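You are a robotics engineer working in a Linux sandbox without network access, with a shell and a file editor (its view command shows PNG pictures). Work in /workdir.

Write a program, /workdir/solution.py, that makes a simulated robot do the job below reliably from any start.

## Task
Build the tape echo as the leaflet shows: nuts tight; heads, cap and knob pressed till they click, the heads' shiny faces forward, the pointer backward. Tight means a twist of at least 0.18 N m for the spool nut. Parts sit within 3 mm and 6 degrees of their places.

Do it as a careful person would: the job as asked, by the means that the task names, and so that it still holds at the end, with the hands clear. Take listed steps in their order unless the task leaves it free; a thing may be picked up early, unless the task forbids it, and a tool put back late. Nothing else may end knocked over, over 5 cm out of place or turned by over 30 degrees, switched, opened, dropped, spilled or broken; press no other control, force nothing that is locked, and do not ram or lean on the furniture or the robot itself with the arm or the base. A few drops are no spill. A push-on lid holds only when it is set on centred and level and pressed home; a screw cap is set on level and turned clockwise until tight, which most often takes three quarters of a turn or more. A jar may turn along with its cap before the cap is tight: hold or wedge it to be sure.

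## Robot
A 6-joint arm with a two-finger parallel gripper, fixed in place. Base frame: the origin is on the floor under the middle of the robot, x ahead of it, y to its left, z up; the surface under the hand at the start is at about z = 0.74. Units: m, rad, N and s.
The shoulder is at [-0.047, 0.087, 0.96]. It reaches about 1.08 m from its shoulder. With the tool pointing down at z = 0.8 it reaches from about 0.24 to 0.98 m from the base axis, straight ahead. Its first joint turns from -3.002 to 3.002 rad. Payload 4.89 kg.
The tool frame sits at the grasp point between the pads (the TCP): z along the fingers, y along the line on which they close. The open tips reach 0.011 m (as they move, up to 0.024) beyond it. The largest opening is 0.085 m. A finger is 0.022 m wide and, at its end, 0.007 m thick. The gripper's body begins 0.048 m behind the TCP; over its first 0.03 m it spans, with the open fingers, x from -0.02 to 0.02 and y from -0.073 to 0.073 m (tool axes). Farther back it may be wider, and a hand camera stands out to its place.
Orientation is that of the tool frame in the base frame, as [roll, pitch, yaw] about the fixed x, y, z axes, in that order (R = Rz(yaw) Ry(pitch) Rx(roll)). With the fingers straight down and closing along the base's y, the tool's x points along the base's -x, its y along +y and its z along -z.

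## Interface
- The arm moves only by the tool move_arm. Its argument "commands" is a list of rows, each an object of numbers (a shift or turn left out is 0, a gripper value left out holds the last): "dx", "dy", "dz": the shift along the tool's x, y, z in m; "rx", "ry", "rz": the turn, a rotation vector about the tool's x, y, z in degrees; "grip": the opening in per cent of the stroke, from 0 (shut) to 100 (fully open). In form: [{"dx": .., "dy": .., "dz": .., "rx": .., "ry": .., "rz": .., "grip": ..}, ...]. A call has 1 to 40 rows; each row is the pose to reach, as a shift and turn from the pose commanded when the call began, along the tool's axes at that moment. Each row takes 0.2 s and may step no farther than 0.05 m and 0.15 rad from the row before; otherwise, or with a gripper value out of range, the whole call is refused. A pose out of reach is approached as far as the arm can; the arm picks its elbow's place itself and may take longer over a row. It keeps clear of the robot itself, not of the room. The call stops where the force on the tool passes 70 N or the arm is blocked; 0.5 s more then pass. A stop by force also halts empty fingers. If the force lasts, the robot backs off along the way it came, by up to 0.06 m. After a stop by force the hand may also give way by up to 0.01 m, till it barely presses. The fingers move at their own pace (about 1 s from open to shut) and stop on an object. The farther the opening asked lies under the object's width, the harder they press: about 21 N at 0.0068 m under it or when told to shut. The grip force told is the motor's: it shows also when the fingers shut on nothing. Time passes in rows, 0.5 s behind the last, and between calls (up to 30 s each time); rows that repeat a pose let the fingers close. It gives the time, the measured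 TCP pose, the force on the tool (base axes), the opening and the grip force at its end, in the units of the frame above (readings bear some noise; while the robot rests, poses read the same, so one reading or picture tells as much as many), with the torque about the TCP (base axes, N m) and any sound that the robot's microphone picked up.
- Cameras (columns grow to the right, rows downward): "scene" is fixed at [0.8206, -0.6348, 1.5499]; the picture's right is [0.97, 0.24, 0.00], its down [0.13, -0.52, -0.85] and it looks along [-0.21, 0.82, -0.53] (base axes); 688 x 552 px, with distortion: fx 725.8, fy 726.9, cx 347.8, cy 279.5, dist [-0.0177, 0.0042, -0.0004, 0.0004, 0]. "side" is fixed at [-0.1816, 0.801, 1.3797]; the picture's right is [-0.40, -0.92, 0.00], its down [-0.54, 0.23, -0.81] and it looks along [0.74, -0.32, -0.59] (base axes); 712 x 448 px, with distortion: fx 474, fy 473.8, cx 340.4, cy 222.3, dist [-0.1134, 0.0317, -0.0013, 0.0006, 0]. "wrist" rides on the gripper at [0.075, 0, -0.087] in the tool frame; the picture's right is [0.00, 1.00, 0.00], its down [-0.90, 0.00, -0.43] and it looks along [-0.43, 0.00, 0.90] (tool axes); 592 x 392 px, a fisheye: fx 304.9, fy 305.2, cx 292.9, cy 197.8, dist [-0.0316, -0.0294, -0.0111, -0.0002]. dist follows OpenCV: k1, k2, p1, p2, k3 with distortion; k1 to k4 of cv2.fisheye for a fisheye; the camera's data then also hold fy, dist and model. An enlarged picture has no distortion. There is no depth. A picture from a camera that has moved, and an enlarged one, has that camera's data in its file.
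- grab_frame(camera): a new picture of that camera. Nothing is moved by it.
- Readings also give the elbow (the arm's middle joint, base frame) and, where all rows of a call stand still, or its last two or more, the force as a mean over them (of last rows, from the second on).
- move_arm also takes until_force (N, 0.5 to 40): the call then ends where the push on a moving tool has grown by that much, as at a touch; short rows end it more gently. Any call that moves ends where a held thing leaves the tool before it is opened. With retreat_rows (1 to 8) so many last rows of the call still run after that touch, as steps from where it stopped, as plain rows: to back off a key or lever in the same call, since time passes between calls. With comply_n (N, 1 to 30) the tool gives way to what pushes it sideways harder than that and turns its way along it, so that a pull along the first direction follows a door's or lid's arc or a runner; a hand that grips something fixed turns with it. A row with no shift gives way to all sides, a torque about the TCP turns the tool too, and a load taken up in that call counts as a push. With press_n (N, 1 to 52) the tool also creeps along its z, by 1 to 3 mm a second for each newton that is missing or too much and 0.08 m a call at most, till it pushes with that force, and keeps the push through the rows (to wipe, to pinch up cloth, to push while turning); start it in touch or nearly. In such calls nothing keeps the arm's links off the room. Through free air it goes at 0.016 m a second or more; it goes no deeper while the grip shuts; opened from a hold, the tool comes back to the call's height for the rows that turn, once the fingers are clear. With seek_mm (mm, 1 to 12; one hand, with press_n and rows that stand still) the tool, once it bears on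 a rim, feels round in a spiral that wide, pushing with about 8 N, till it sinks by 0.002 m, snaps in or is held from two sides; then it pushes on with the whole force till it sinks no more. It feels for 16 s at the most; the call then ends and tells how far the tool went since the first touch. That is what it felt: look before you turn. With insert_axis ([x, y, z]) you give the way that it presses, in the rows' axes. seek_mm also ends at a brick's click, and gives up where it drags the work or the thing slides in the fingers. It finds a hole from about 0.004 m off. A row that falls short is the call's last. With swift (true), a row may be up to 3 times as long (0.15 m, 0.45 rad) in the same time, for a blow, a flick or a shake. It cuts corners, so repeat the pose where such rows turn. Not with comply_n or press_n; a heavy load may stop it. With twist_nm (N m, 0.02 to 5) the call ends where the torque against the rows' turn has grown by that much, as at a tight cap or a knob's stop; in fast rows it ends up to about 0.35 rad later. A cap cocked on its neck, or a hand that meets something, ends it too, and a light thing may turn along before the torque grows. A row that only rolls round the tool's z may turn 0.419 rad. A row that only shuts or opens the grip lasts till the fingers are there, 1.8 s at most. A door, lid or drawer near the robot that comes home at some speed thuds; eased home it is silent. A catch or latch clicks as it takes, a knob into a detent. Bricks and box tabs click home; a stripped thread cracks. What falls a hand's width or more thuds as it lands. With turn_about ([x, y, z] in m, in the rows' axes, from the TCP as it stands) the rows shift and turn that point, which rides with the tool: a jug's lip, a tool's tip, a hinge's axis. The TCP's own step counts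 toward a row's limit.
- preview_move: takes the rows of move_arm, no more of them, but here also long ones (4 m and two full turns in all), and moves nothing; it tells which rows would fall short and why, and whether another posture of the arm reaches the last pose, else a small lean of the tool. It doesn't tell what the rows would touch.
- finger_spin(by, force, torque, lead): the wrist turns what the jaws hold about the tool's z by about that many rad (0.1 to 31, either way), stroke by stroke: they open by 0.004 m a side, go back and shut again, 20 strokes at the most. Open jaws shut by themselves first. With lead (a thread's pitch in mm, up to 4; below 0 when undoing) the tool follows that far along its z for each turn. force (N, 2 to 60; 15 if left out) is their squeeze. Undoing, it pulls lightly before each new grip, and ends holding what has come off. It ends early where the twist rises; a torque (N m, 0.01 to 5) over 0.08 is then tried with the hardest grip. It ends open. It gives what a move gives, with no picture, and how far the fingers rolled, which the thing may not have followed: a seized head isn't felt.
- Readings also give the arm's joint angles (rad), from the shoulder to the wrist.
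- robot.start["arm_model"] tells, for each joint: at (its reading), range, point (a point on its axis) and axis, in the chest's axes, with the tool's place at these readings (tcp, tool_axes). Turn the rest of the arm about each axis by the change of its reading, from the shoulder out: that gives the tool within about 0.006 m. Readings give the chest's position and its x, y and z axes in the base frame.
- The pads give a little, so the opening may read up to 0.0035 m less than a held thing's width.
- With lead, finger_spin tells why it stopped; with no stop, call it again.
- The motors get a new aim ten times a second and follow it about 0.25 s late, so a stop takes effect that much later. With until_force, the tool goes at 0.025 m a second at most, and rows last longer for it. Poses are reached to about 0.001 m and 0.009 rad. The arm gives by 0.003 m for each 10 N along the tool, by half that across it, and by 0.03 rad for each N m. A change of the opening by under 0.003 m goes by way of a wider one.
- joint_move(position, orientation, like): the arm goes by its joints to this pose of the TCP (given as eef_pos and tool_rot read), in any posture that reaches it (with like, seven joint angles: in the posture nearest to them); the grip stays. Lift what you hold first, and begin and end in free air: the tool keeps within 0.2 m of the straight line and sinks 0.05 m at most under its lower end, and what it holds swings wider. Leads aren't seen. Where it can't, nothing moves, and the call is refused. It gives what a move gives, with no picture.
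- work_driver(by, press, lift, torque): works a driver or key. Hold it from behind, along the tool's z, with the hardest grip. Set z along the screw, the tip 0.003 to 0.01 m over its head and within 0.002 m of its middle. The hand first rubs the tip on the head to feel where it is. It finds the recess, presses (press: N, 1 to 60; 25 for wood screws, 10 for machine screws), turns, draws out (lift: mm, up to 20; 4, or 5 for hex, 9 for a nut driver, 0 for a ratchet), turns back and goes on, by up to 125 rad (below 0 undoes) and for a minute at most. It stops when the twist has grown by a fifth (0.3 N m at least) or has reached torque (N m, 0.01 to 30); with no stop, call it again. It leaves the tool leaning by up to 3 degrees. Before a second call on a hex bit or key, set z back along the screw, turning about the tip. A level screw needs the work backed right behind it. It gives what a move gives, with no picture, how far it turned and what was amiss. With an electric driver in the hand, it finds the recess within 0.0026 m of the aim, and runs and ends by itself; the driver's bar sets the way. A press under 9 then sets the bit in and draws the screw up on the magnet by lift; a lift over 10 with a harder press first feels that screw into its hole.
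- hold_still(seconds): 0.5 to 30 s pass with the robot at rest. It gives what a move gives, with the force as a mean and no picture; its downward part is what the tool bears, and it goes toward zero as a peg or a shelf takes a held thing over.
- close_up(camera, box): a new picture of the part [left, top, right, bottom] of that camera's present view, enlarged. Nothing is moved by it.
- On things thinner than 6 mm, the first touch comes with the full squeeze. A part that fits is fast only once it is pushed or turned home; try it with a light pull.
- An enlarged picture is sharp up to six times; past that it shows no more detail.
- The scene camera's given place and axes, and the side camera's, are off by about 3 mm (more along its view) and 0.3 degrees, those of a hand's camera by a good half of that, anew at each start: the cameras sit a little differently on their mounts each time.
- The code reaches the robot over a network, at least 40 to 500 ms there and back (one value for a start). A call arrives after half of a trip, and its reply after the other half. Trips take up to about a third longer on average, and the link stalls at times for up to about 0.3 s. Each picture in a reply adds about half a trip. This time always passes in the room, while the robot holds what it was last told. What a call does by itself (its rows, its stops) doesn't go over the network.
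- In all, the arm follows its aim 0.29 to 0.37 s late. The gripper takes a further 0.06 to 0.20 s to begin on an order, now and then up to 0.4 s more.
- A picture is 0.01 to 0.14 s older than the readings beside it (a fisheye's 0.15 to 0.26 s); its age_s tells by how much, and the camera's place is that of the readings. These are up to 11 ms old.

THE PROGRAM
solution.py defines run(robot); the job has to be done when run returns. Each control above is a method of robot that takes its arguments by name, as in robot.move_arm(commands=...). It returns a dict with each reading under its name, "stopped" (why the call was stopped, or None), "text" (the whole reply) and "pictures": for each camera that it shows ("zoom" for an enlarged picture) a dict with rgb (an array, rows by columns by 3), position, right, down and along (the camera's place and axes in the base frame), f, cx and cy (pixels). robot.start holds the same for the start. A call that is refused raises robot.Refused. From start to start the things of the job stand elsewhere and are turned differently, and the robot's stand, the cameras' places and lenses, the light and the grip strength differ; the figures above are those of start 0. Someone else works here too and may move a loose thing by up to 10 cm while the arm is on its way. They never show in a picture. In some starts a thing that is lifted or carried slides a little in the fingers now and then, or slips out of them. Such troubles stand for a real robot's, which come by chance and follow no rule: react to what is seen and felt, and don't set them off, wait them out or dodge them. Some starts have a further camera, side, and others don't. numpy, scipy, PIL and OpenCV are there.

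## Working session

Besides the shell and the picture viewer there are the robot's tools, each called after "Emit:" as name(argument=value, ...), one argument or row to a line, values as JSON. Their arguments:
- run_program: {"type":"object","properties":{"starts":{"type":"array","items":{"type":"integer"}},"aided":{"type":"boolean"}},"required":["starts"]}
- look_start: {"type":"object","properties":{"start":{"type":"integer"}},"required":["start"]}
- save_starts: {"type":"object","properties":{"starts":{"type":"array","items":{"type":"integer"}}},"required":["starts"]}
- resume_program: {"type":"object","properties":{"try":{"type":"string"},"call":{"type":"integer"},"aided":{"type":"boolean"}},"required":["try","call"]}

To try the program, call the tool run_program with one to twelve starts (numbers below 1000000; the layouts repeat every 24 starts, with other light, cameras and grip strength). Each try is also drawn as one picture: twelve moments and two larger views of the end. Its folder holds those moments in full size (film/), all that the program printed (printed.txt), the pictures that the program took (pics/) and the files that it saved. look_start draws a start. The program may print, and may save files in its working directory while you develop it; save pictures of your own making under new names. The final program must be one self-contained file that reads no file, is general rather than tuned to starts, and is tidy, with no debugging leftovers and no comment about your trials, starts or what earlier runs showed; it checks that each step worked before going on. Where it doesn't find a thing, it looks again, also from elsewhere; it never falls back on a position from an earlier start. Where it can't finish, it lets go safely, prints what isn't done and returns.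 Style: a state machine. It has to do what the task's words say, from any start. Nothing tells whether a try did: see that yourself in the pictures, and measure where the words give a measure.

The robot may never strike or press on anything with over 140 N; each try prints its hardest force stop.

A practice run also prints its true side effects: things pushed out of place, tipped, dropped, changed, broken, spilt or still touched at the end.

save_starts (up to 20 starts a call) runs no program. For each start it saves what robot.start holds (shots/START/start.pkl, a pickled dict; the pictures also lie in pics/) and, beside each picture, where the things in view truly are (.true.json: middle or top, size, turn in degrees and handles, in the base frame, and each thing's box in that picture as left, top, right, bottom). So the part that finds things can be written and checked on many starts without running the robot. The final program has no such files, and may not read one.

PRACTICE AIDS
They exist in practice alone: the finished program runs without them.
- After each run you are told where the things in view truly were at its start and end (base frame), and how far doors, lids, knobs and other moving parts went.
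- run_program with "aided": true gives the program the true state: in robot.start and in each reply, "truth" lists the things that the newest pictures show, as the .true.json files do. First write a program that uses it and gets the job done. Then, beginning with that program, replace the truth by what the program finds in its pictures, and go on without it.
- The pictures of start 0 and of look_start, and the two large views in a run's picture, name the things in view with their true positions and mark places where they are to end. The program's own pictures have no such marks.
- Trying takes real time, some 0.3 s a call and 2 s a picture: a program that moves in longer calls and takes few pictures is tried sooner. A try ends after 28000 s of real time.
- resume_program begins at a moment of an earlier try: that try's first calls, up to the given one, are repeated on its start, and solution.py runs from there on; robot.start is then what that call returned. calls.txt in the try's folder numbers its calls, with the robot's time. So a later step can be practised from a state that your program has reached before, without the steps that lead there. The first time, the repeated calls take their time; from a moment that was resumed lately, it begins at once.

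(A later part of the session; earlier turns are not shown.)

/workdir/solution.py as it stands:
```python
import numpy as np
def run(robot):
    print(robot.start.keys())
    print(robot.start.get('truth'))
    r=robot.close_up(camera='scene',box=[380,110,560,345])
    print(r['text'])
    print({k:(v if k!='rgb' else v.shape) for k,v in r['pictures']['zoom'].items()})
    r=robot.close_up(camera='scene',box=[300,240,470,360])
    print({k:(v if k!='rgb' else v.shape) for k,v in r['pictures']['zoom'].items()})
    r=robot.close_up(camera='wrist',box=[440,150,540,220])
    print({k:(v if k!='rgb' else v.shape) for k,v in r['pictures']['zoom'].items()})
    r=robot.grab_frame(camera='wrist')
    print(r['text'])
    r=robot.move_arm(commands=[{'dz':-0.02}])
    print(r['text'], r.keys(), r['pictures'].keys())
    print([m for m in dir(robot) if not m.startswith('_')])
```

View /workdir/runs/003_start0/film.png

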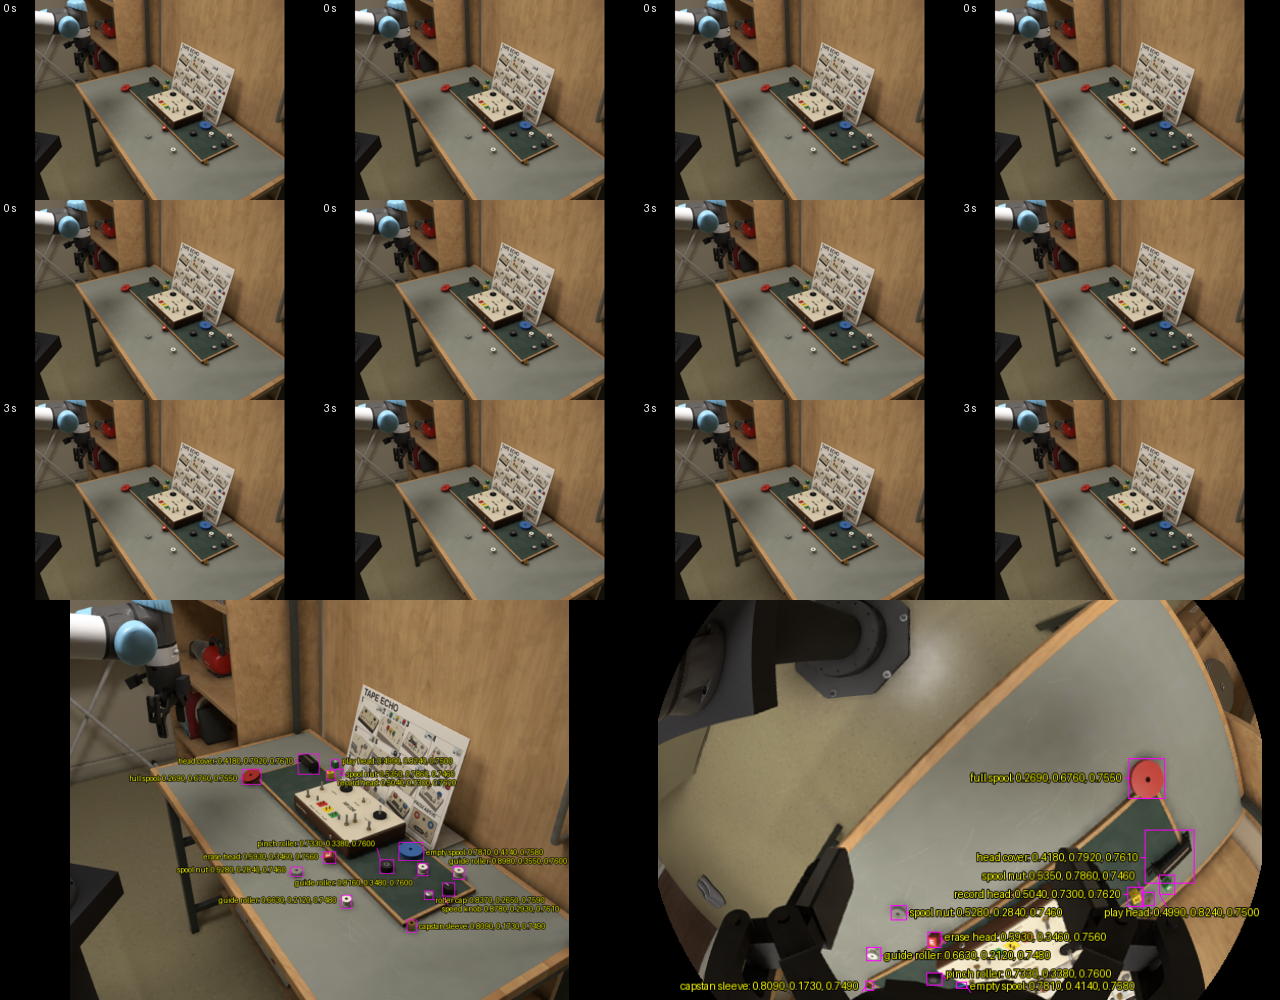

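```bash
cd /workdir; mkdir -p dev; cat > dev/base.py <<'E'
import numpy as np, cv2, pickle
from scipy.spatial.transform import Rotation as Rot
def unit(v):
    v=np.asarray(v,float); return v/np.linalg.norm(v)
def pose(r):
    return np.array(r['eef_pos'],float), Rot.from_euler('xyz',r['tool_rot']).as_matrix()
def down(yaw):
    c,s=np.cos(yaw),np.sin(yaw)
    return np.array([[c,s,0],[s,-c,0],[0,0,-1.]])
CAM_P=np.array([0.075,0,-0.087]); CAM_R=np.array([[0,1,0],[-0.9031,0,-0.4294],[-0.4294,0,0.9031]]).T
class Arm:
    def __init__(s,robot):
        s.robot=robot; s.r=robot.start; s.p,s.R=pose(s.r)
    def go(s,p,R=None,grip=None,step=0.04,hold=1,**kw):
        R=s.R if R is None else R
        for _ in range(3):
            d=s.R.T@(np.array(p)-s.p); rv=Rot.from_matrix(s.R.T@R).as_rotvec()
            n=max(1,int(np.ceil(max(np.linalg.norm(d)/step,np.linalg.norm(rv)/0.14))))
            m=min(n,38); rows=[]
            for i in list(range(1,m+1))+[m]*hold:
                a=i/n; row=dict(zip(('dx','dy','dz','rx','ry','rz'),map(float,np.r_[d*a,np.degrees(rv*a)])))
                if grip is not None: row['grip']=grip
                rows.append(row)
            s.r=s.robot.move_arm(commands=rows,**kw)
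            s.p=s.p+s.R@d*m/n; s.R=s.R@Rot.from_rotvec(rv*m/n).as_matrix()
            if s.r['stopped']:
                s.p,s.R=pose(s.r); break
            if m==n: break
        return s.r
    def cam_to(s,eye,target,xdir):
        z=unit(np.array(target)-eye); x=unit(xdir-z*(z@xdir)); Rc=np.c_[x,np.cross(z,x),z]
        R=Rc@CAM_R.T
        return s.go(eye-R@CAM_P,R)
E
cat dev/base.py > solution.py; cat >> solution.py <<'E'
def run(robot):
    A=Arm(robot)
    C=np.array([0.569,0.541,0.793]); X=unit([1,-1,0]); Y=unit([1,1,0]); Z=np.array([0,0,1.])
    A.go([0.35,0.35,1.08],down(np.radians(225)))
    print(A.r['text'])
    r=A.cam_to(C-0.17*Y+0.28*Z,C+0.17*Y+0.12*Z,-X)
    print(r['text'])
    robot.grab_frame(camera='wrist')
    for b in ([140,30,450,330],[160,60,300,200],[290,60,430,200],[160,180,300,320],[290,180,430,320]):
        robot.close_up(camera='wrist',box=b)
    r=A.cam_to(C-0.08*Y+0.26*Z,C,-X)
    print(r['text'])
    robot.grab_frame(camera='wrist')
    robot.close_up(camera='wrist',box=[130,50,460,330])
    print(r.get('truth'))
E
```

```text
(no output)
```

Emit:
run_program(
  starts=[0],
  aided=true,
)

```text
start 0: the program ran to its end; ended at 12 s after 11 calls; force stops 0; side effects: none; picture: runs/004_start0/film.png
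truly, at the start (base frame, m): head cover middle [0.418, 0.792, 0.761], turned 128.0 degrees; guide roller middle [0.898, 0.355, 0.76], turned 162.0 degrees; guide roller middle [0.816, 0.348, 0.76], turned -138.0 degrees; guide roller middle [0.663, 0.212, 0.748], turned -50.0 degrees; capstan sleeve middle [0.809, 0.173, 0.749], turned -30.0 degrees; pinch roller middle [0.733, 0.338, 0.76], turned -165.0 degrees; full spool middle [0.269, 0.676, 0.755], turned -151.0 degrees; empty spool middle [0.781, 0.414, 0.758], turned -45.0 degrees; erase head middle [0.593, 0.346, 0.756], turned 100.0 degrees; record head middle [0.504, 0.73, 0.762], turned 126.0 degrees; play head middle [0.499, 0.824, 0.75], turned -133.0 degrees; roller cap middle [0.837, 0.265, 0.759], turned 133.0 degrees; spool nut middle [0.535, 0.786, 0.746], turned -25.0 degrees; spool nut middle [0.528, 0.284, 0.746], turned -64.0 degrees; speed knob middle [0.878, 0.293, 0.761], turned 48.0 degrees
truly, at the end (base frame, m): head cover middle [0.418, 0.792, 0.761], turned 128.0 degrees; guide roller middle [0.898, 0.355, 0.76], turned 162.0 degrees; guide roller middle [0.816, 0.348, 0.76], turned -138.0 degrees; guide roller middle [0.663, 0.212, 0.748], turned -50.0 degrees; capstan sleeve middle [0.809, 0.173, 0.749], turned -30.0 degrees; pinch roller middle [0.733, 0.338, 0.76], turned -165.0 degrees; full spool middle [0.269, 0.676, 0.755], turned -151.0 degrees; empty spool middle [0.781, 0.414, 0.758], turned -45.0 degrees; erase head middle [0.593, 0.346, 0.756], turned 100.0 degrees; record head middle [0.504, 0.73, 0.762], turned 126.0 degrees; play head middle [0.499, 0.824, 0.75], turned -133.0 degrees; roller cap middle [0.837, 0.265, 0.759], turned 133.0 degrees; spool nut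 middle [0.535, 0.786, 0.746], turned -25.0 degrees; spool nut middle [0.528, 0.284, 0.746], turned -64.0 degrees; speed knob middle [0.878, 0.293, 0.761], turned 48.0 degrees; tape echo deck middle [0.605, 0.506, 0.793], turned -45.0 degrees
.59, -0.147]
elbow: [0.2691, 0.1632, 1.2893]
joints allow a turn about the tool's z of: [3.142, -2.793]
chest position: [0.0, -0.0001, 0.9599]
chest axes: [[1.0, 0.0, 0.0], [0.0, 1.0, 0.0], [0.0, 0.0, 1.0]]
[{'name': 'head cover', 'centre': [0.418, 0.792, 0.761], 'size': [0.12, 0.034, 0.028], 'yaw': 128.0, 'tilt': 7, 'foot_top_z': [0.74, 0.782]}, {'name': 'guide roller', 'centre': [0.898, 0.355, 0.76], 'size': [0.022, 0.021, 0.017], 'yaw': 162.0, 'tilt': 0, 'foot_top_z': [0.752, 0.769]}, {'name': 'guide roller', 'centre': [0.816, 0.348, 0.76], 'size': [0.022, 0.021, 0.017], 'yaw': -138.0, 'tilt': 0, 'foot_top_z': [0.752, 0.769]}, {'name': 'guide roller', 'centre': [0.663, 0.212, 0.748], 'size': [0.022, 0.021, 0.017], 'yaw': -50.0, 'tilt': 0, 'foot_top_z': [0.74, 0.757]}, {'name': 'capstan sleeve', 'centre': [0.809, 0.173, 0.749], 'size': [0.016, 0.015, 0.018], 'yaw': -30.0, 'tilt': 0, 'foot_top_z': [0.74, 0.758]}, {'name': 'pinch roller', 'centre': [0.733, 0.338, 0.76], 'size': [0.031, 0.029, 0.016], 'yaw': -165.0, 'tilt': 0, 'foot_top_z': [0.752, 0.768]}, {'name': 'full spool', 'centre': [0.269, 0.676, 0.755], 'size': [0.058, 0.055, 0.013], 'yaw': -151.0, 'tilt': 19, 'foot_top_z': [0.738, 0.772]}, {'name': 'empty spool', 'centre': [0.781, 0.414, 0.758], 'size': [0.058, 0.055, 0.013], 'yaw': -45.0, 'tilt': 0, 'foot_top_z': [0.752, 0.765]}, {'name': 'erase head', 'centre': [0.593, 0.346, 0.756], 'size': [0.018, 0.022, 0.021], 'yaw': 100.0, 'tilt': 27, 'foot_top_z': [0.74, 0.772]}, {'name': 'record head', 'centre': [0.504, 0.73, 0.762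], 'size': [0.018, 0.022, 0.021], 'yaw': 126.0, 'tilt': 0, 'foot_top_z': [0.752, 0.773]}, {'name': 'play head', 'centre': [0.499, 0.824, 0.75], 'size': [0.018, 0.022, 0.021], 'yaw': -133.0, 'tilt': 0, 'foot_top_z': [0.74, 0.761]}, {'name': 'roller cap', 'centre': [0.837, 0.265, 0.759], 'size': [0.018, 0.018, 0.014], 'yaw': 133.0, 'tilt': 0, 'foot_top_z': [0.752, 0.765]}, {'name': 'spool nut', 'centre': [0.535, 0.786, 0.746], 'size': [0.026, 0.025, 0.012], 'yaw': -25.0, 'tilt': 0, 'foot_top_z': [0.74, 0.752]}, {'name': 'spool nut', 'centre': [0.528, 0.284, 0.746], 'size': [0.026, 0.025, 0.012], 'yaw': -64.0, 'tilt': 0, 'foot_top_z': [0.74, 0.752]}, {'name': 'speed knob', 'centre': [0.878, 0.293, 0.761], 'size': [0.028, 0.027, 0.018], 'yaw': 48.0, 'tilt': 0, 'foot_top_z': [0.752, 0.77]}, {'name': 'tape echo deck', 'centre': [0.605, 0.506, 0.793], 'size': [0.27, 0.18, 0.082], 'yaw': -45.0, 'tilt': 0, 'foot_top_z': [0.752, 0.834]}]
```

```bash
cd /workdir; ls runs/004_start0/pics; cat runs/004_start0/printed.txt | cut -c1-200
```

```text
000_scene.json
000_scene.png
000_side.json
000_side.png
000_wrist.json
000_wrist.png
003_wrist.json
003_wrist.png
005_zoom.json
005_zoom.png
006_zoom.json
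006_zoom.png
007_zoom.json
007_zoom.png
008_zoom.json
008_zoom.png
009_zoom.json
009_zoom.png
011_wrist.json
011_wrist.png
013_zoom.json
013_zoom.png
t: 2.3
eef_pos: [0.3518, 0.3493, 1.0797]
tool_rot: [-3.14, -0.002, -2.355]
ft_force: [-0.3, 1.1, 0.3]
torque: [-0.02, 0.01, 0.02]
finger_gap: 0.085
gripper_force: 0.0
joint angles: [0.578, -0.122, 0.0, 1.847, 1.723, 1.573, -0.209]
elbow: [0.0138, -0.0228, 1.3803]
joints allow a turn about the tool's z of: [3.142, -2.793]
chest position: [0.0, -0.0001, 0.9599]
chest axes: [[1.0, 0.0, 0.0], [0.0, 1.0, 0.0], [0.0, 0.0, 1.0]]
t: 4.7
eef_pos: [0.5271, 0.5014, 1.0568]
tool_rot: [-3.142, 0.683, -2.356]
ft_force: [0.3, -0.2, 0.6]
torque: [-0.02, 0.01, 0.01]
finger_gap: 0.085
gripper_force: 0.2
joint angles: [0.576, 0.227, 0.0, 1.855, 2.756, 1.44, -0.162]
elbow: [0.1365, 0.058, 1.374]
joints allow a turn about the tool's z of: [3.142, -2.793]
chest position: [0.0, -0.0001, 0.9599]
chest axes: [[1.0, 0.0, 0.0], [0.0, 1.0, 0.0], [0.0, 0.0, 1.0]]
t: 10.3
eef_pos: [0.5565, 0.5275, 0.9552]
tool_rot: [3.14, -0.145, -2.358]
ft_force: [0.2, 0.4, -0.4]
torque: [0.06, 0.0, 0.02]
finger_gap: 0.085
gripper_force: 0.1
joint angles: [0.635, 0.674, 0.0, 1.112, 1.641, 1.59, -0.147]
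elbow: [0.2691, 0.1632, 1.2893]
joints allow a turn about the tool's z of: [3.142, -2.793]
chest position: [0.0, -0.0001, 0.9599]
chest axes: [[1.0, 0.0, 0.0], [0.0, 1.0, 0.0], [0.0, 0.0, 1.0]]
[{'name': 'head cover', 'centre': [0.418, 0.792, 0.761], 'size': [0.12, 0.034, 0.028], 'yaw': 128.0, 'tilt': 7, 'foot_top_z': [0.74, 0.782]}, {'name': 'guide roller', 'centre': [0.898, 0.355, 0.76], '
```

View /workdir/runs/004_start0/pics/002_zoom.png

```text
The path /workdir/runs/004_start0/pics/002_zoom.png does not exist. Please provide a valid path.
```

View /workdir/runs/004_start0/pics/008_zoom.png

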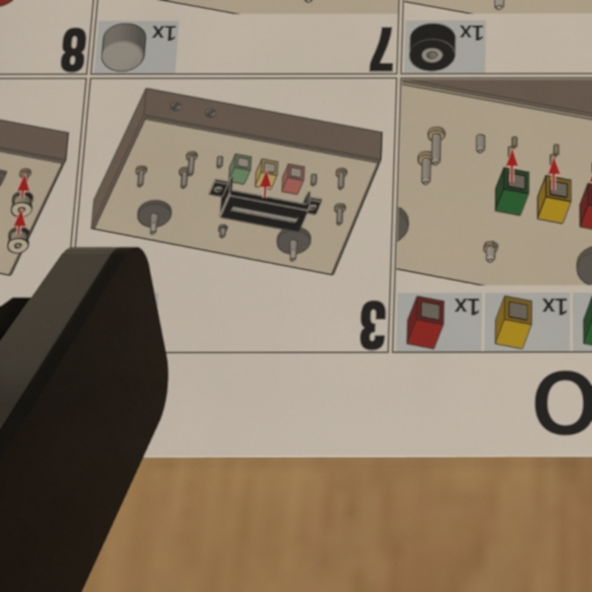

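```bash
cd /workdir; python3 -c "
import cv2,numpy as np
P='runs/004_start0/pics/'
R=lambda n:cv2.imread(P+n)[::-1,::-1]
cv2.imwrite('pics/l1.png',cv2.resize(R('005_zoom.png'),None,fx=2,fy=2,interpolation=cv2.INTER_CUBIC))
cv2.imwrite('pics/l2.png',np.vstack([np.hstack([R('009_zoom.png'),R('008_zoom.png')]),np.hstack([R('007_zoom.png'),R('006_zoom.png')])]))
cv2.imwrite('pics/l3.png',cv2.resize(R('013_zoom.png'),None,fx=2,fy=2,interpolation=cv2.INTER_CUBIC))
"
```

```text
(no output)
```

View /workdir/pics/l1.png

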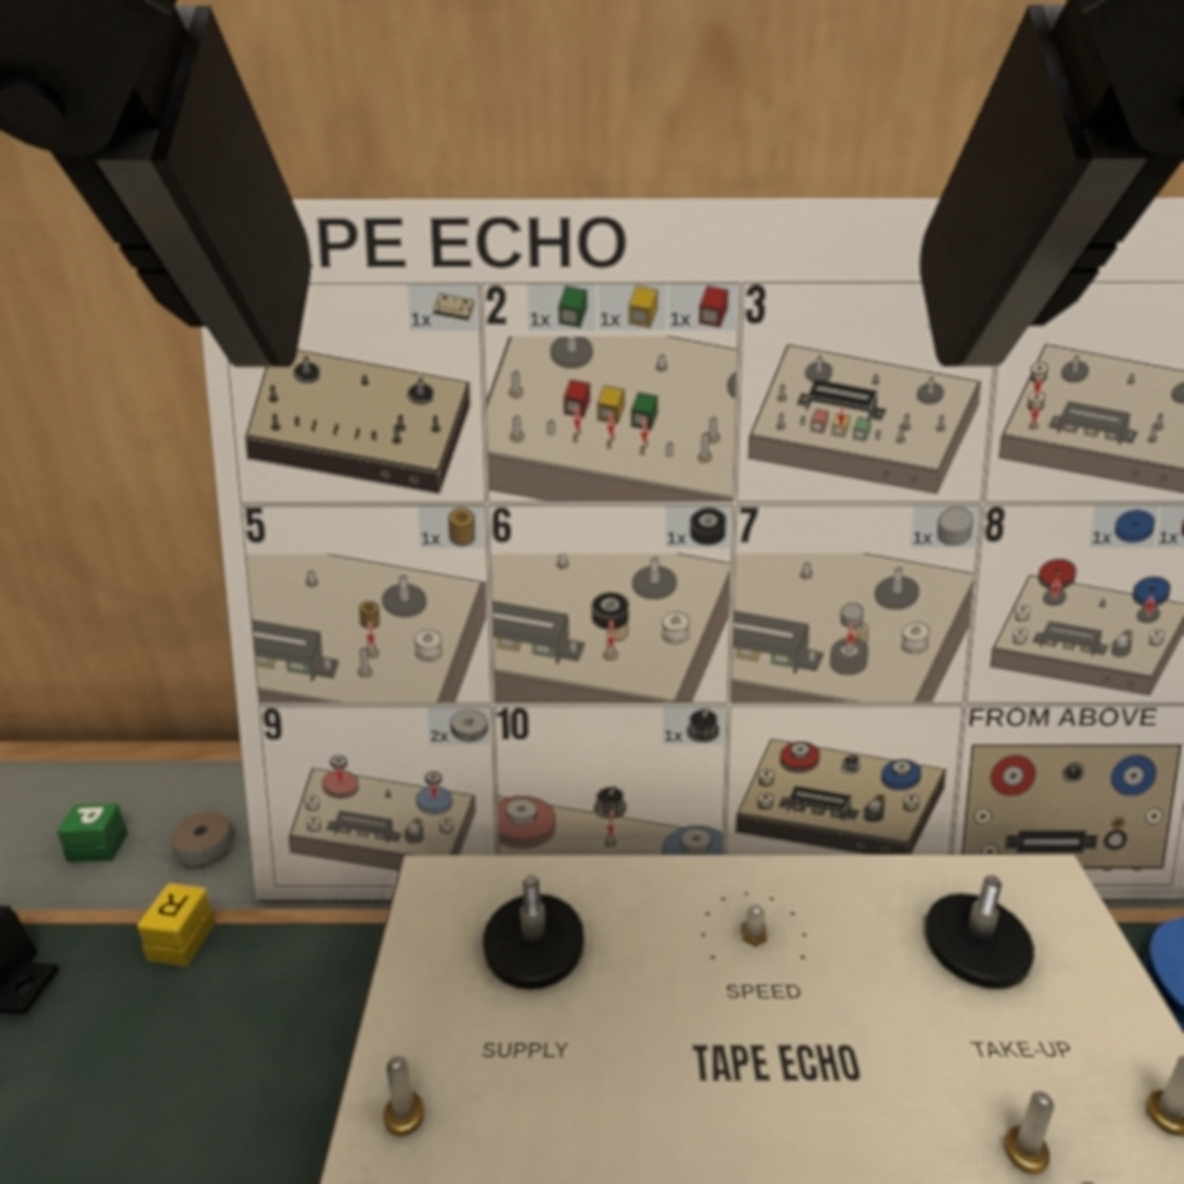

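View /workdir/pics/l2.png

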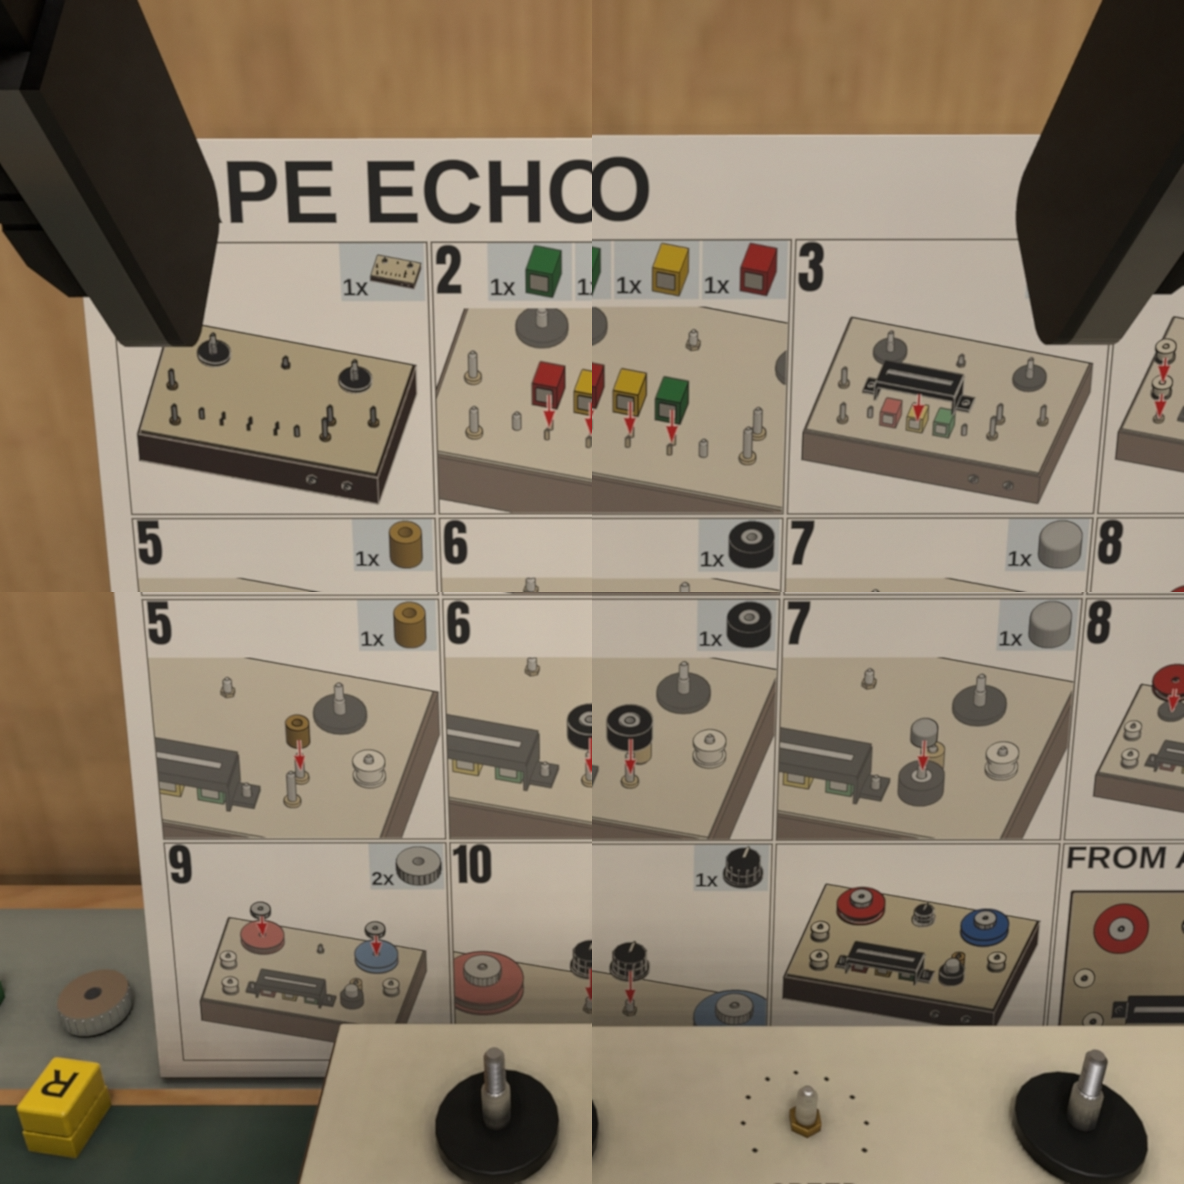

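View /workdir/pics/l3.png

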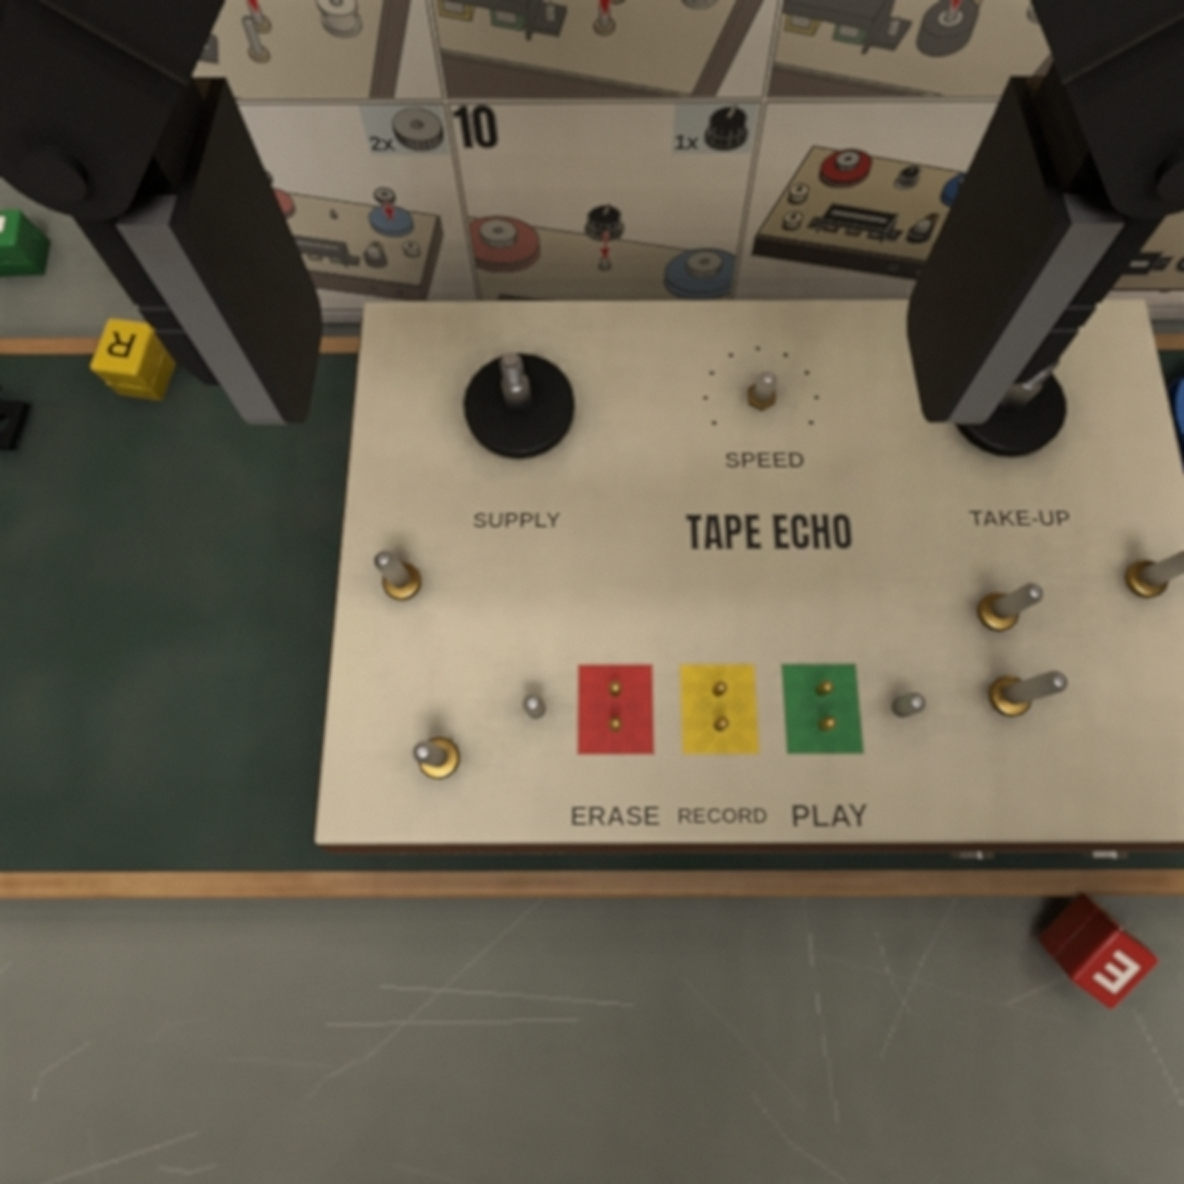

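```bash
cd /workdir; cat > tools_truth.py <<'E'
import json,glob,pickle,numpy as np
for s in range(24):
    d=pickle.load(open(f'shots/{s}/start.pkl','rb'))
    T={}
    for f in glob.glob(f'shots/{s}/pics/*.true.json'):
        for t in json.load(open(f))['things']:
            T[(t['name'],tuple(t['centre']))]=t
    ch=np.array(d['chest position']); ax=np.array(d['chest axes']); b=ch+ax.T@d['arm_model']['point'][0]
    rs=sorted([(round(float(np.hypot(*(np.array(k[1])-b)[:2])),3),k[0]) for k in T])
    dk=[(t['centre'],t['yaw']) for t in T.values() if 'deck' in t['name']]
    print(s,ch,ax[0],dk,rs[0],rs[-3:], d['pictures']['wrist']['f'],d['pictures']['scene']['f'],d['pictures']['wrist']['rgb'].shape)
E
python3 tools_truth.py;  python3 -c "
import cv2,numpy as np
ims=[cv2.imread(f'shots/{i}/pics/000_scene.png') for i in range(12,24)]
ims=[cv2.resize(i,(516,414),interpolation=cv2.INTER_AREA) for i in ims]
cv2.imwrite('pics/m0.png',np.vstack([np.hstack(ims[i*3:i*3+3]) for i in range(4)]))
"
```

```text
0 [ 0.000e+00 -1.000e-04  9.599e-01] [1. 0. 0.] [] (0.547, 'spool nut') [(0.91, 'guide roller'), (0.918, 'spool nut'), (0.934, 'play head')] 304.9 725.8 (392, 592, 3)
1 [1.0e-04 1.0e-04 9.6e-01] [1. 0. 0.] [([0.569, 0.541, 0.793], -45.0)] (0.578, 'play head') [(0.904, 'full spool'), (0.916, 'record head'), (0.938, 'guide roller')] 304.9 609.0 (392, 592, 3)
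2 [-3.0e-04 -2.0e-04  9.6e-01] [1. 0. 0.] [] (0.53, 'spool nut') [(0.904, 'pinch roller'), (0.947, 'speed knob'), (0.953, 'guide roller')] 304.9 572.0 (392, 592, 3)
3 [-0.0e+00  1.0e-04  9.6e-01] [1. 0. 0.] [] (0.703, 'pinch roller') [(0.91, 'capstan sleeve'), (0.936, 'guide roller'), (0.974, 'spool nut')] 304.9 562.8 (392, 592, 3)
4 [-1.0e-04  1.0e-04  9.6e-01] [1. 0. 0.] [] (0.604, 'full spool') [(0.926, 'pinch roller'), (0.943, 'guide roller'), (0.966, 'capstan sleeve')] 304.9 725.8 (392, 592, 3)
5 [ 0.   -0.    0.96] [1. 0. 0.] [([0.605, 0.506, 0.793], -45.0)] (0.57, 'spool nut') [(0.921, 'full spool'), (0.926, 'pinch roller'), (0.938, 'record head')] 304.9 725.8 (392, 592, 3)
6 [-1.0e-04  0.0e+00  9.6e-01] [1. 0. 0.] [] (0.64, 'pinch roller') [(0.936, 'empty spool'), (0.97, 'head cover'), (0.994, 'guide roller')] 304.9 622.1 (392, 592, 3)
7 [-0.000e+00  1.000e-04  9.601e-01] [1. 0. 0.] [] (0.639, 'spool nut') [(0.91, 'guide roller'), (0.963, 'speed knob'), (1.004, 'pinch roller')] 304.9 574.2 (392, 592, 3)
8 [2.000e-04 1.000e-04 9.598e-01] [1. 0. 0.] [([0.64, 0.47, 0.793], -45.0)] (0.548, 'empty spool') [(0.89, 'head cover'), (0.927, 'spool nut'), (0.948, 'roller cap')] 304.9 725.8 (392, 592, 3)
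9 [ 2.000e-04 -1.000e-04  9.598e-01] [1.e+00 4.e-04 0.e+00] [] (0.595, 'play head') [(0.893, 'spool nut'), (0.939, 'capstan sleeve'), (0.946, 'guide roller')] 304.9 572.3 (392, 592, 3)
10 [0.000e+00 1.000e-04 9.599e-01] [1. 0. 0.] [] (0.599, 'record head') [(0.932, 'spool nut'), (0.932, 'spool nut'), (0.972, 'roller cap')] 304.9 624.7 (392, 592, 3)
11 [-0.     -0.      0.9599] [1.e+00 2.e-04 0.e+00] [] (0.5, 'record head') [(0.795, 'head cover'), (0.833, 'speed knob'), (0.878, 'guide roller')] 304.9 606.0 (392, 592, 3)
12 [-1.0e-04  0.0e+00  9.6e-01] [1. 0. 0.] [] (0.631, 'guide roller') [(0.899, 'roller cap'), (0.911, 'guide roller'), (0.912, 'guide roller')] 304.9 571.0 (392, 592, 3)
13 [0.     0.     0.9599] [1. 0. 0.] [] (0.637, 'record head') [(0.824, 'empty spool'), (0.871, 'roller cap'), (0.911, 'pinch roller')] 304.9 592.5 (392, 592, 3)
14 [-1.000e-04 -0.000e+00  9.601e-01] [1. 0. 0.] [] (0.651, 'record head') [(0.945, 'erase head'), (0.958, 'guide roller'), (1.044, 'capstan sleeve')] 304.9 696.1 (392, 592, 3)
15 [-0.      0.      0.9598] [1. 0. 0.] [([0.64, 0.47, 0.793], -45.0)] (0.591, 'erase head') [(0.92, 'roller cap'), (0.92, 'spool nut'), (0.952, 'pinch roller')] 304.9 610.3 (392, 592, 3)
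16 [-0.000e+00  2.000e-04  9.598e-01] [1. 0. 0.] [([0.605, 0.506, 0.793], -45.0)] (0.587, 'guide roller') [(0.871, 'full spool'), (0.886, 'guide roller'), (0.904, 'capstan sleeve')] 304.9 681.4 (392, 592, 3)
17 [ 0.000e+00 -1.000e-04  9.601e-01] [1. 0. 0.] [] (0.658, 'empty spool') [(0.91, 'roller cap'), (0.952, 'guide roller'), (0.979, 'pinch roller')] 304.9 547.2 (392, 592, 3)
18 [1.000e-04 0.000e+00 9.599e-01] [1. 0. 0.] [] (0.582, 'roller cap') [(0.849, 'full spool'), (0.893, 'speed knob'), (0.975, 'empty spool')] 304.9 725.8 (392, 592, 3)
19 [ 0.000e+00 -1.000e-04  9.598e-01] [1.e+00 4.e-04 0.e+00] [] (0.632, 'erase head') [(0.949, 'guide roller'), (0.984, 'spool nut'), (1.003, 'full spool')] 304.9 609.0 (392, 592, 3)
20 [-1.0e-04  2.0e-04  9.6e-01] [ 1.e+00 -2.e-04  0.e+00] [([0.785, -0.12, 0.793], -90.0)] (0.547, 'spool nut') [(0.909, 'full spool'), (0.917, 'pinch roller'), (0.982, 'guide roller')] 304.9 570.0 (392, 592, 3)
21 [-1.0e-04  1.0e-04  9.6e-01] [1. 0. 0.] [] (0.601, 'record head') [(0.912, 'guide roller'), (0.93, 'capstan sleeve'), (0.985, 'empty spool')] 304.9 633.4 (392, 592, 3)
22 [-0.0e+00  1.0e-04  9.6e-01] [1. 0. 0.] [([0.635, -0.22, 0.793], -90.0)] (0.504, 'roller cap') [(0.777, 'speed knob'), (0.818, 'guide roller'), (0.857, 'guide roller')] 304.9 602.2 (392, 592, 3)
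23 [ 1.0e-04 -0.0e+00  9.6e-01] [1. 0. 0.] [([0.746, 0.435, 0.793], -45.0)] (0.586, 'spool nut') [(0.943, 'capstan sleeve'), (1.004, 'pinch roller'), (1.046, 'spool nut')] 304.9 614.6 (392, 592, 3)
```

View /workdir/pics/m0.png

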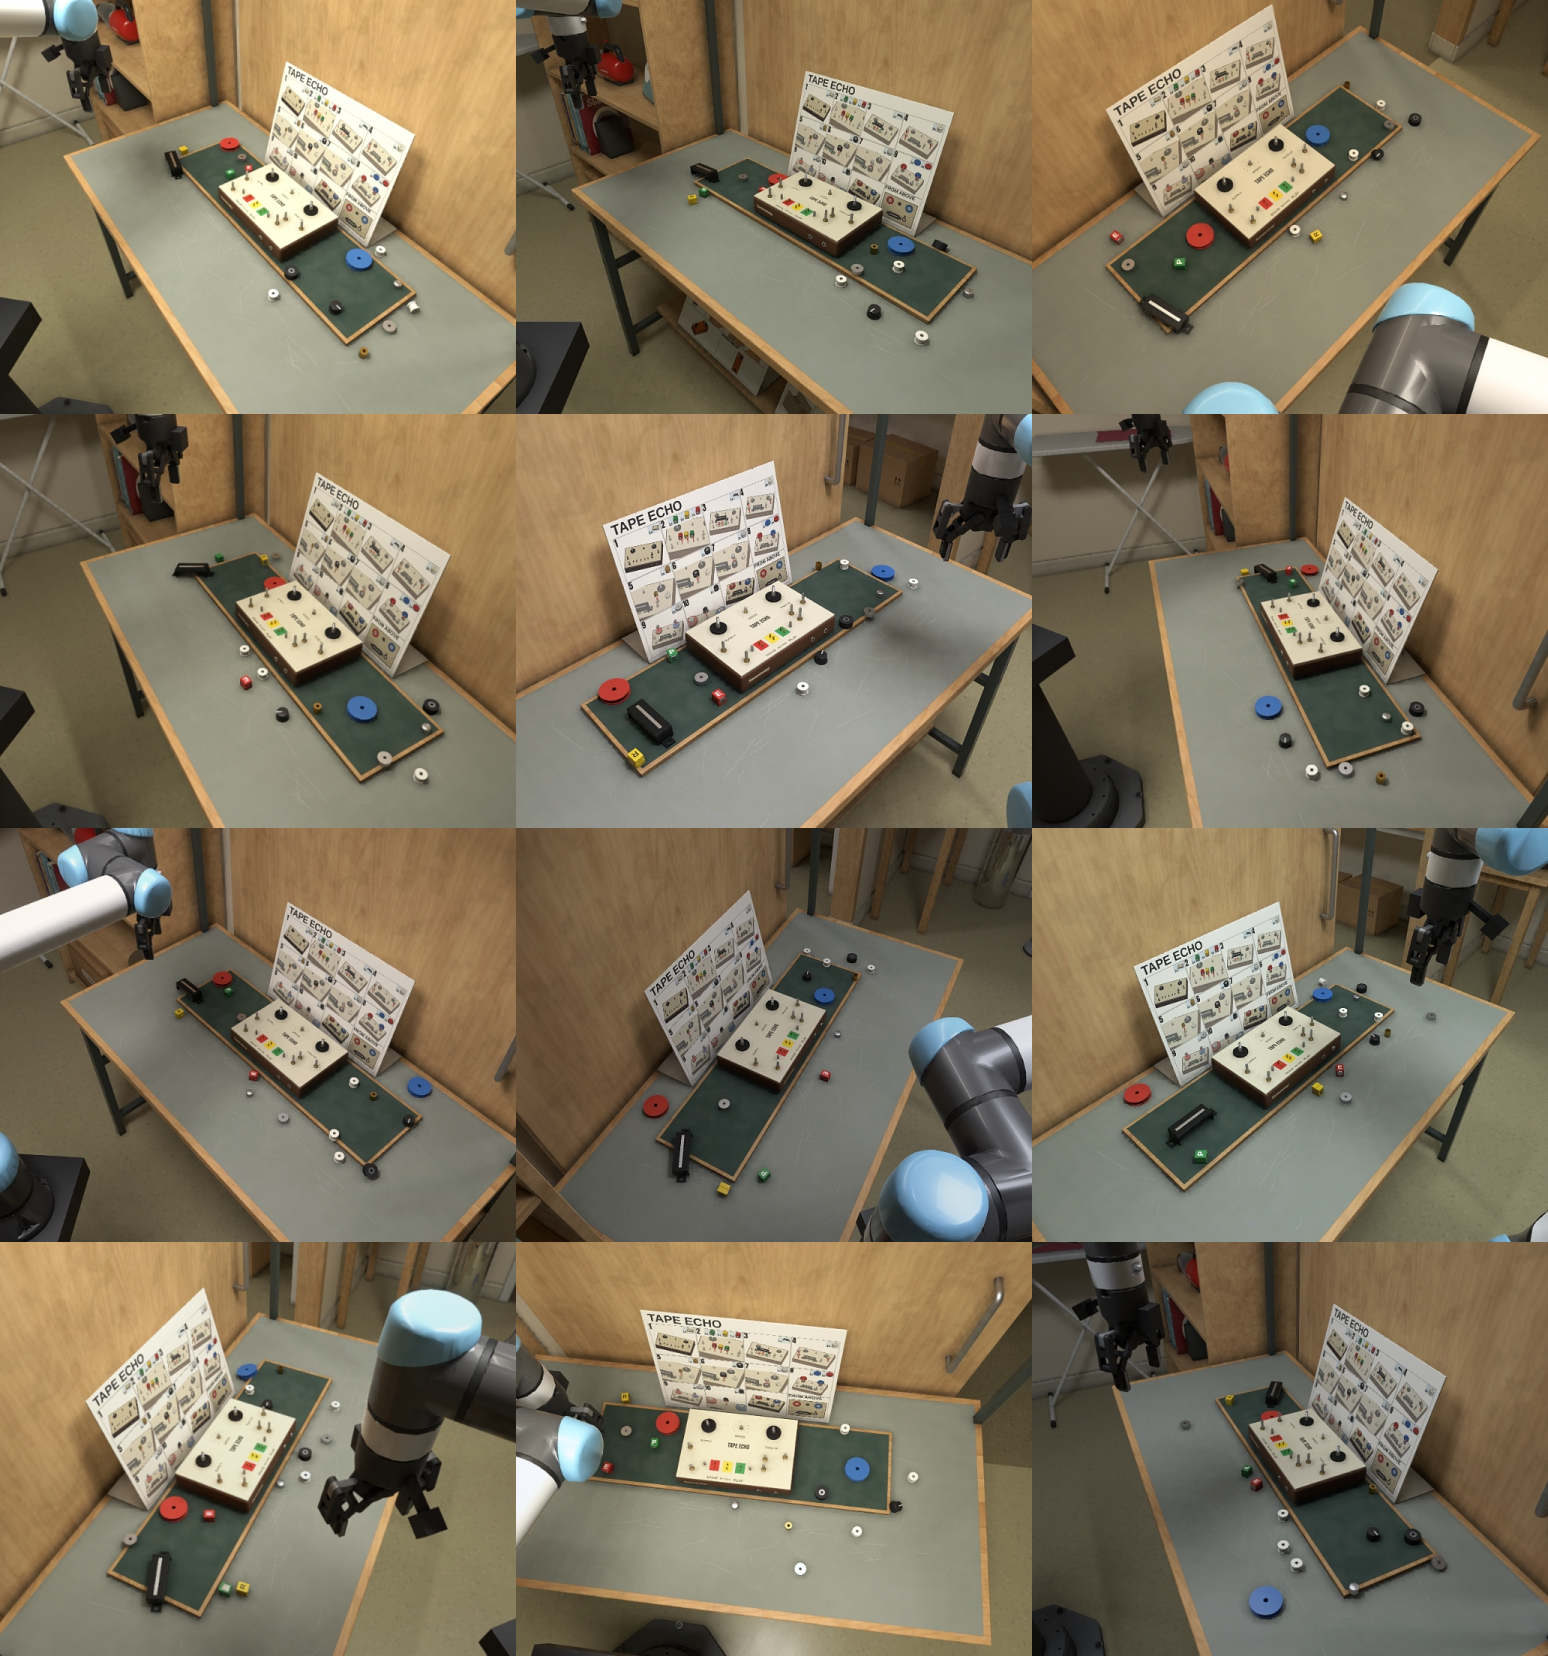

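```bash
cd /workdir; cat >> dev/base.py <<'E'
def fish_px(pic,P):
    d=np.array([pic['right'],pic['down'],pic['along']])@(np.asarray(P)-pic['position'])
    r=np.hypot(d[0],d[1]); th=np.arctan2(r,d[2]); k=pic['dist']
    td=th*(1+k[0]*th**2+k[1]*th**4+k[2]*th**6+k[3]*th**8)
    return np.array([pic['f']*td*d[0]/r+pic['cx'],pic['fy']*td*d[1]/r+pic['cy']]),np.linalg.norm(d)
LOG=[]
def zoom(A,P,rad,tag=''):
    p,R=pose(A.r); w=dict(A.robot.start['pictures']['wrist']) if not hasattr(A,'w') else A.w
    Rc=R@CAM_R
    w.update(position=p+R@CAM_P,right=Rc[:,0],down=Rc[:,1],along=Rc[:,2])
    c,d=fish_px(w,P); h=rad/d*305
    box=[int(max(0,c[0]-h)),int(max(0,c[1]-h)),int(min(591,c[0]+h)),int(min(391,c[1]+h))]
    r=A.robot.close_up(camera='wrist',box=box)
    z=r['pictures']['zoom']; z['tag']=tag; z['eef']=A.r['eef_pos']; z['rot']=A.r['tool_rot']; z['box']=box; z['gap']=A.r['finger_gap']; z['q']=A.r['joint angles']
    LOG.append(z); return z
def save(extra=None):
    pickle.dump((LOG,extra),open('log.pkl','wb'))
def tool(az,tilt=0.,side=0.):
    """az: heading the camera looks along (from camera to fingers); tilt>0 leans the fingers along that heading."""
    return down(az+np.pi)@Rot.from_euler('yx',[-tilt,side]).as_matrix()
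def view(A,P,dist,az,tilt=0.,off=0.0,side=0.,grip=None):
    R=tool(az,tilt,side); Rc=R@CAM_R
    eye=np.asarray(P)-dist*(Rc@[0,np.sin(off),np.cos(off)])
    return A.go(eye-R@CAM_P,R,grip=grip,hold=2)
E
cat dev/base.py > solution.py; cat >> solution.py <<'E'
def run(robot):
    A=Arm(robot)
    C=np.array([0.605,0.506,0.80]); X=unit([1,-1,0]); Y=unit([1,1,0]); Z=np.array([0,0,1.])
    D=lambda x,y,z=0:C+x*X+y*Y+z*Z
    A.go([0.45,0.40,1.05],down(np.radians(225)))
    rad=np.radians
    for az,tilt,side,dist in [(45,0,0,.26),(45,-25,0,.26),(45,15,0,.26),(115,0,0,.28),(-25,0,0,.28),(-25,-20,-15,.28),(115,-20,15,.28)]:
        r=view(A,D(0,-0.02),dist,rad(az),rad(tilt),-0.1,rad(side))
        print(az,tilt,r['stopped'],r['eef_pos'],A.p.round(4))
        zoom(A,D(0,0),0.14,'deck')
        zoom(A,D(-0.02,-0.05),0.06,'sq')
    for x,y in [(-0.11,-0.03),(-0.05,-0.05),(0.0,-0.05),(0.07,-0.035),(0.11,-0.01),(0.08,0.05),(0,0.05),(-0.08,0.05)]:
        for az in (45,0):
            r=view(A,D(x,y,0.01),0.19,rad(az),rad(15),0.0)
            print(x,y,r['stopped'],r['eef_pos'],A.p.round(4))
            zoom(A,D(x,y,0.01),0.035,'post')
    robot.close_up(camera='scene',box=[200,60,500,360])
    robot.close_up(camera='side',box=[200,30,480,310])
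    save()
E
```

```text
(no output)
```

Emit:
run_program(
  starts=[0],
)

```text
start 0: the program ran to its end; ended at 86 s after 56 calls; force stops 0; side effects: none; picture: runs/005_start0/film.png
truly, at the start (base frame, m): head cover middle [0.418, 0.792, 0.761], turned 128.0 degrees; guide roller middle [0.898, 0.355, 0.76], turned 162.0 degrees; guide roller middle [0.816, 0.348, 0.76], turned -138.0 degrees; guide roller middle [0.663, 0.212, 0.748], turned -50.0 degrees; capstan sleeve middle [0.809, 0.173, 0.749], turned -30.0 degrees; pinch roller middle [0.733, 0.338, 0.76], turned -165.0 degrees; full spool middle [0.269, 0.676, 0.755], turned -151.0 degrees; empty spool middle [0.781, 0.414, 0.758], turned -45.0 degrees; erase head middle [0.593, 0.346, 0.756], turned 100.0 degrees; record head middle [0.504, 0.73, 0.762], turned 126.0 degrees; play head middle [0.499, 0.824, 0.75], turned -133.0 degrees; roller cap middle [0.837, 0.265, 0.759], turned 133.0 degrees; spool nut middle [0.535, 0.786, 0.746], turned -25.0 degrees; spool nut middle [0.528, 0.284, 0.746], turned -64.0 degrees; speed knob middle [0.878, 0.293, 0.761], turned 48.0 degrees
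truly, at the end (base frame, m): head cover middle [0.418, 0.792, 0.761], turned 128.0 degrees; guide roller middle [0.898, 0.355, 0.76], turned 162.0 degrees; guide roller middle [0.816, 0.348, 0.76], turned -138.0 degrees; guide roller middle [0.663, 0.212, 0.748], turned -50.0 degrees; capstan sleeve middle [0.809, 0.173, 0.749], turned -30.0 degrees; pinch roller middle [0.733, 0.338, 0.76], turned -165.0 degrees; full spool middle [0.269, 0.676, 0.755], turned -151.0 degrees; empty spool middle [0.781, 0.414, 0.758], turned -45.0 degrees; erase head middle [0.593, 0.346, 0.756], turned 100.0 degrees; record head middle [0.504, 0.73, 0.762], turned 126.0 degrees; play head middle [0.499, 0.824, 0.75], turned -133.0 degrees; roller cap middle [0.837, 0.265, 0.759], turned 133.0 degrees; spool nut middle [0.535, 0.786, 0.746], turned -25.0 degrees; spool nut middle [0.528, 0.284, 0.746], turned -64.0 degrees; speed knob middle [0.878, 0.293, 0.761], turned 48.0 degrees; tape echo deck middle [0.605, 0.506, 0.793], turned -45.0 degrees
45 0 None [0.5805, 0.483, 0.9603] [0.5819 0.4829 0.9578]
45 -25 None [0.63, 0.5297, 0.9473] [0.6299 0.5309 0.9483]
45 15 None [0.5525, 0.4571, 0.9494] [0.5533 0.4543 0.9491]
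115 0 None [0.5995, 0.4742, 0.9765] [0.5991 0.4743 0.9766]
-25 0 None [0.5728, 0.4997, 0.9758] [0.5733 0.5001 0.9766]
-25 -20 None [0.6115, 0.4346, 0.9686] [0.6102 0.4335 0.9667]
115 -20 None [0.5313, 0.5107, 0.9669] [0.5325 0.5112 0.9667]
-0.11 -0.03 None [0.4851, 0.5422, 0.889] [0.486  0.5426 0.89  ]
-0.11 -0.03 None [0.4774, 0.5618, 0.8893] [0.4778 0.5626 0.89  ]
-0.05 -0.05 None [0.5145, 0.486, 0.8905] [0.5143 0.486  0.89  ]
-0.05 -0.05 None [0.506, 0.5052, 0.891] [0.506 0.506 0.89 ]
0.0 -0.05 None [0.5497, 0.4503, 0.8905] [0.5497 0.4507 0.89  ]
0.0 -0.05 None [0.541, 0.47, 0.8913] [0.5414 0.4706 0.89  ]
0.07 -0.035 None [0.6111, 0.4127, 0.8903] [0.6098 0.4118 0.89  ]
0.07 -0.035 None [0.6008, 0.4321, 0.8909] [0.6015 0.4318 0.89  ]
0.11 -0.01 None [0.6555, 0.401, 0.8908] [0.6557 0.4012 0.89  ]
0.11 -0.01 None [0.6473, 0.42, 0.8896] [0.6475 0.4211 0.89  ]
0.08 0.05 None [0.6763, 0.4639, 0.8887] [0.6769 0.4648 0.89  ]
0.08 0.05 None [0.6685, 0.4845, 0.8903] [0.6687 0.4848 0.89  ]
0 0.05 None [0.6199, 0.5206, 0.8906] [0.6204 0.5214 0.89  ]
0 0.05 None [0.6126, 0.5406, 0.89] [0.6121 0.5414 0.89  ]
-0.08 0.05 None [0.5637, 0.5771, 0.8905] [0.5638 0.5779 0.89  ]
-0.08 0.05 None [0.556, 0.5977, 0.8912] [0.5555 0.5979 0.89  ]
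```

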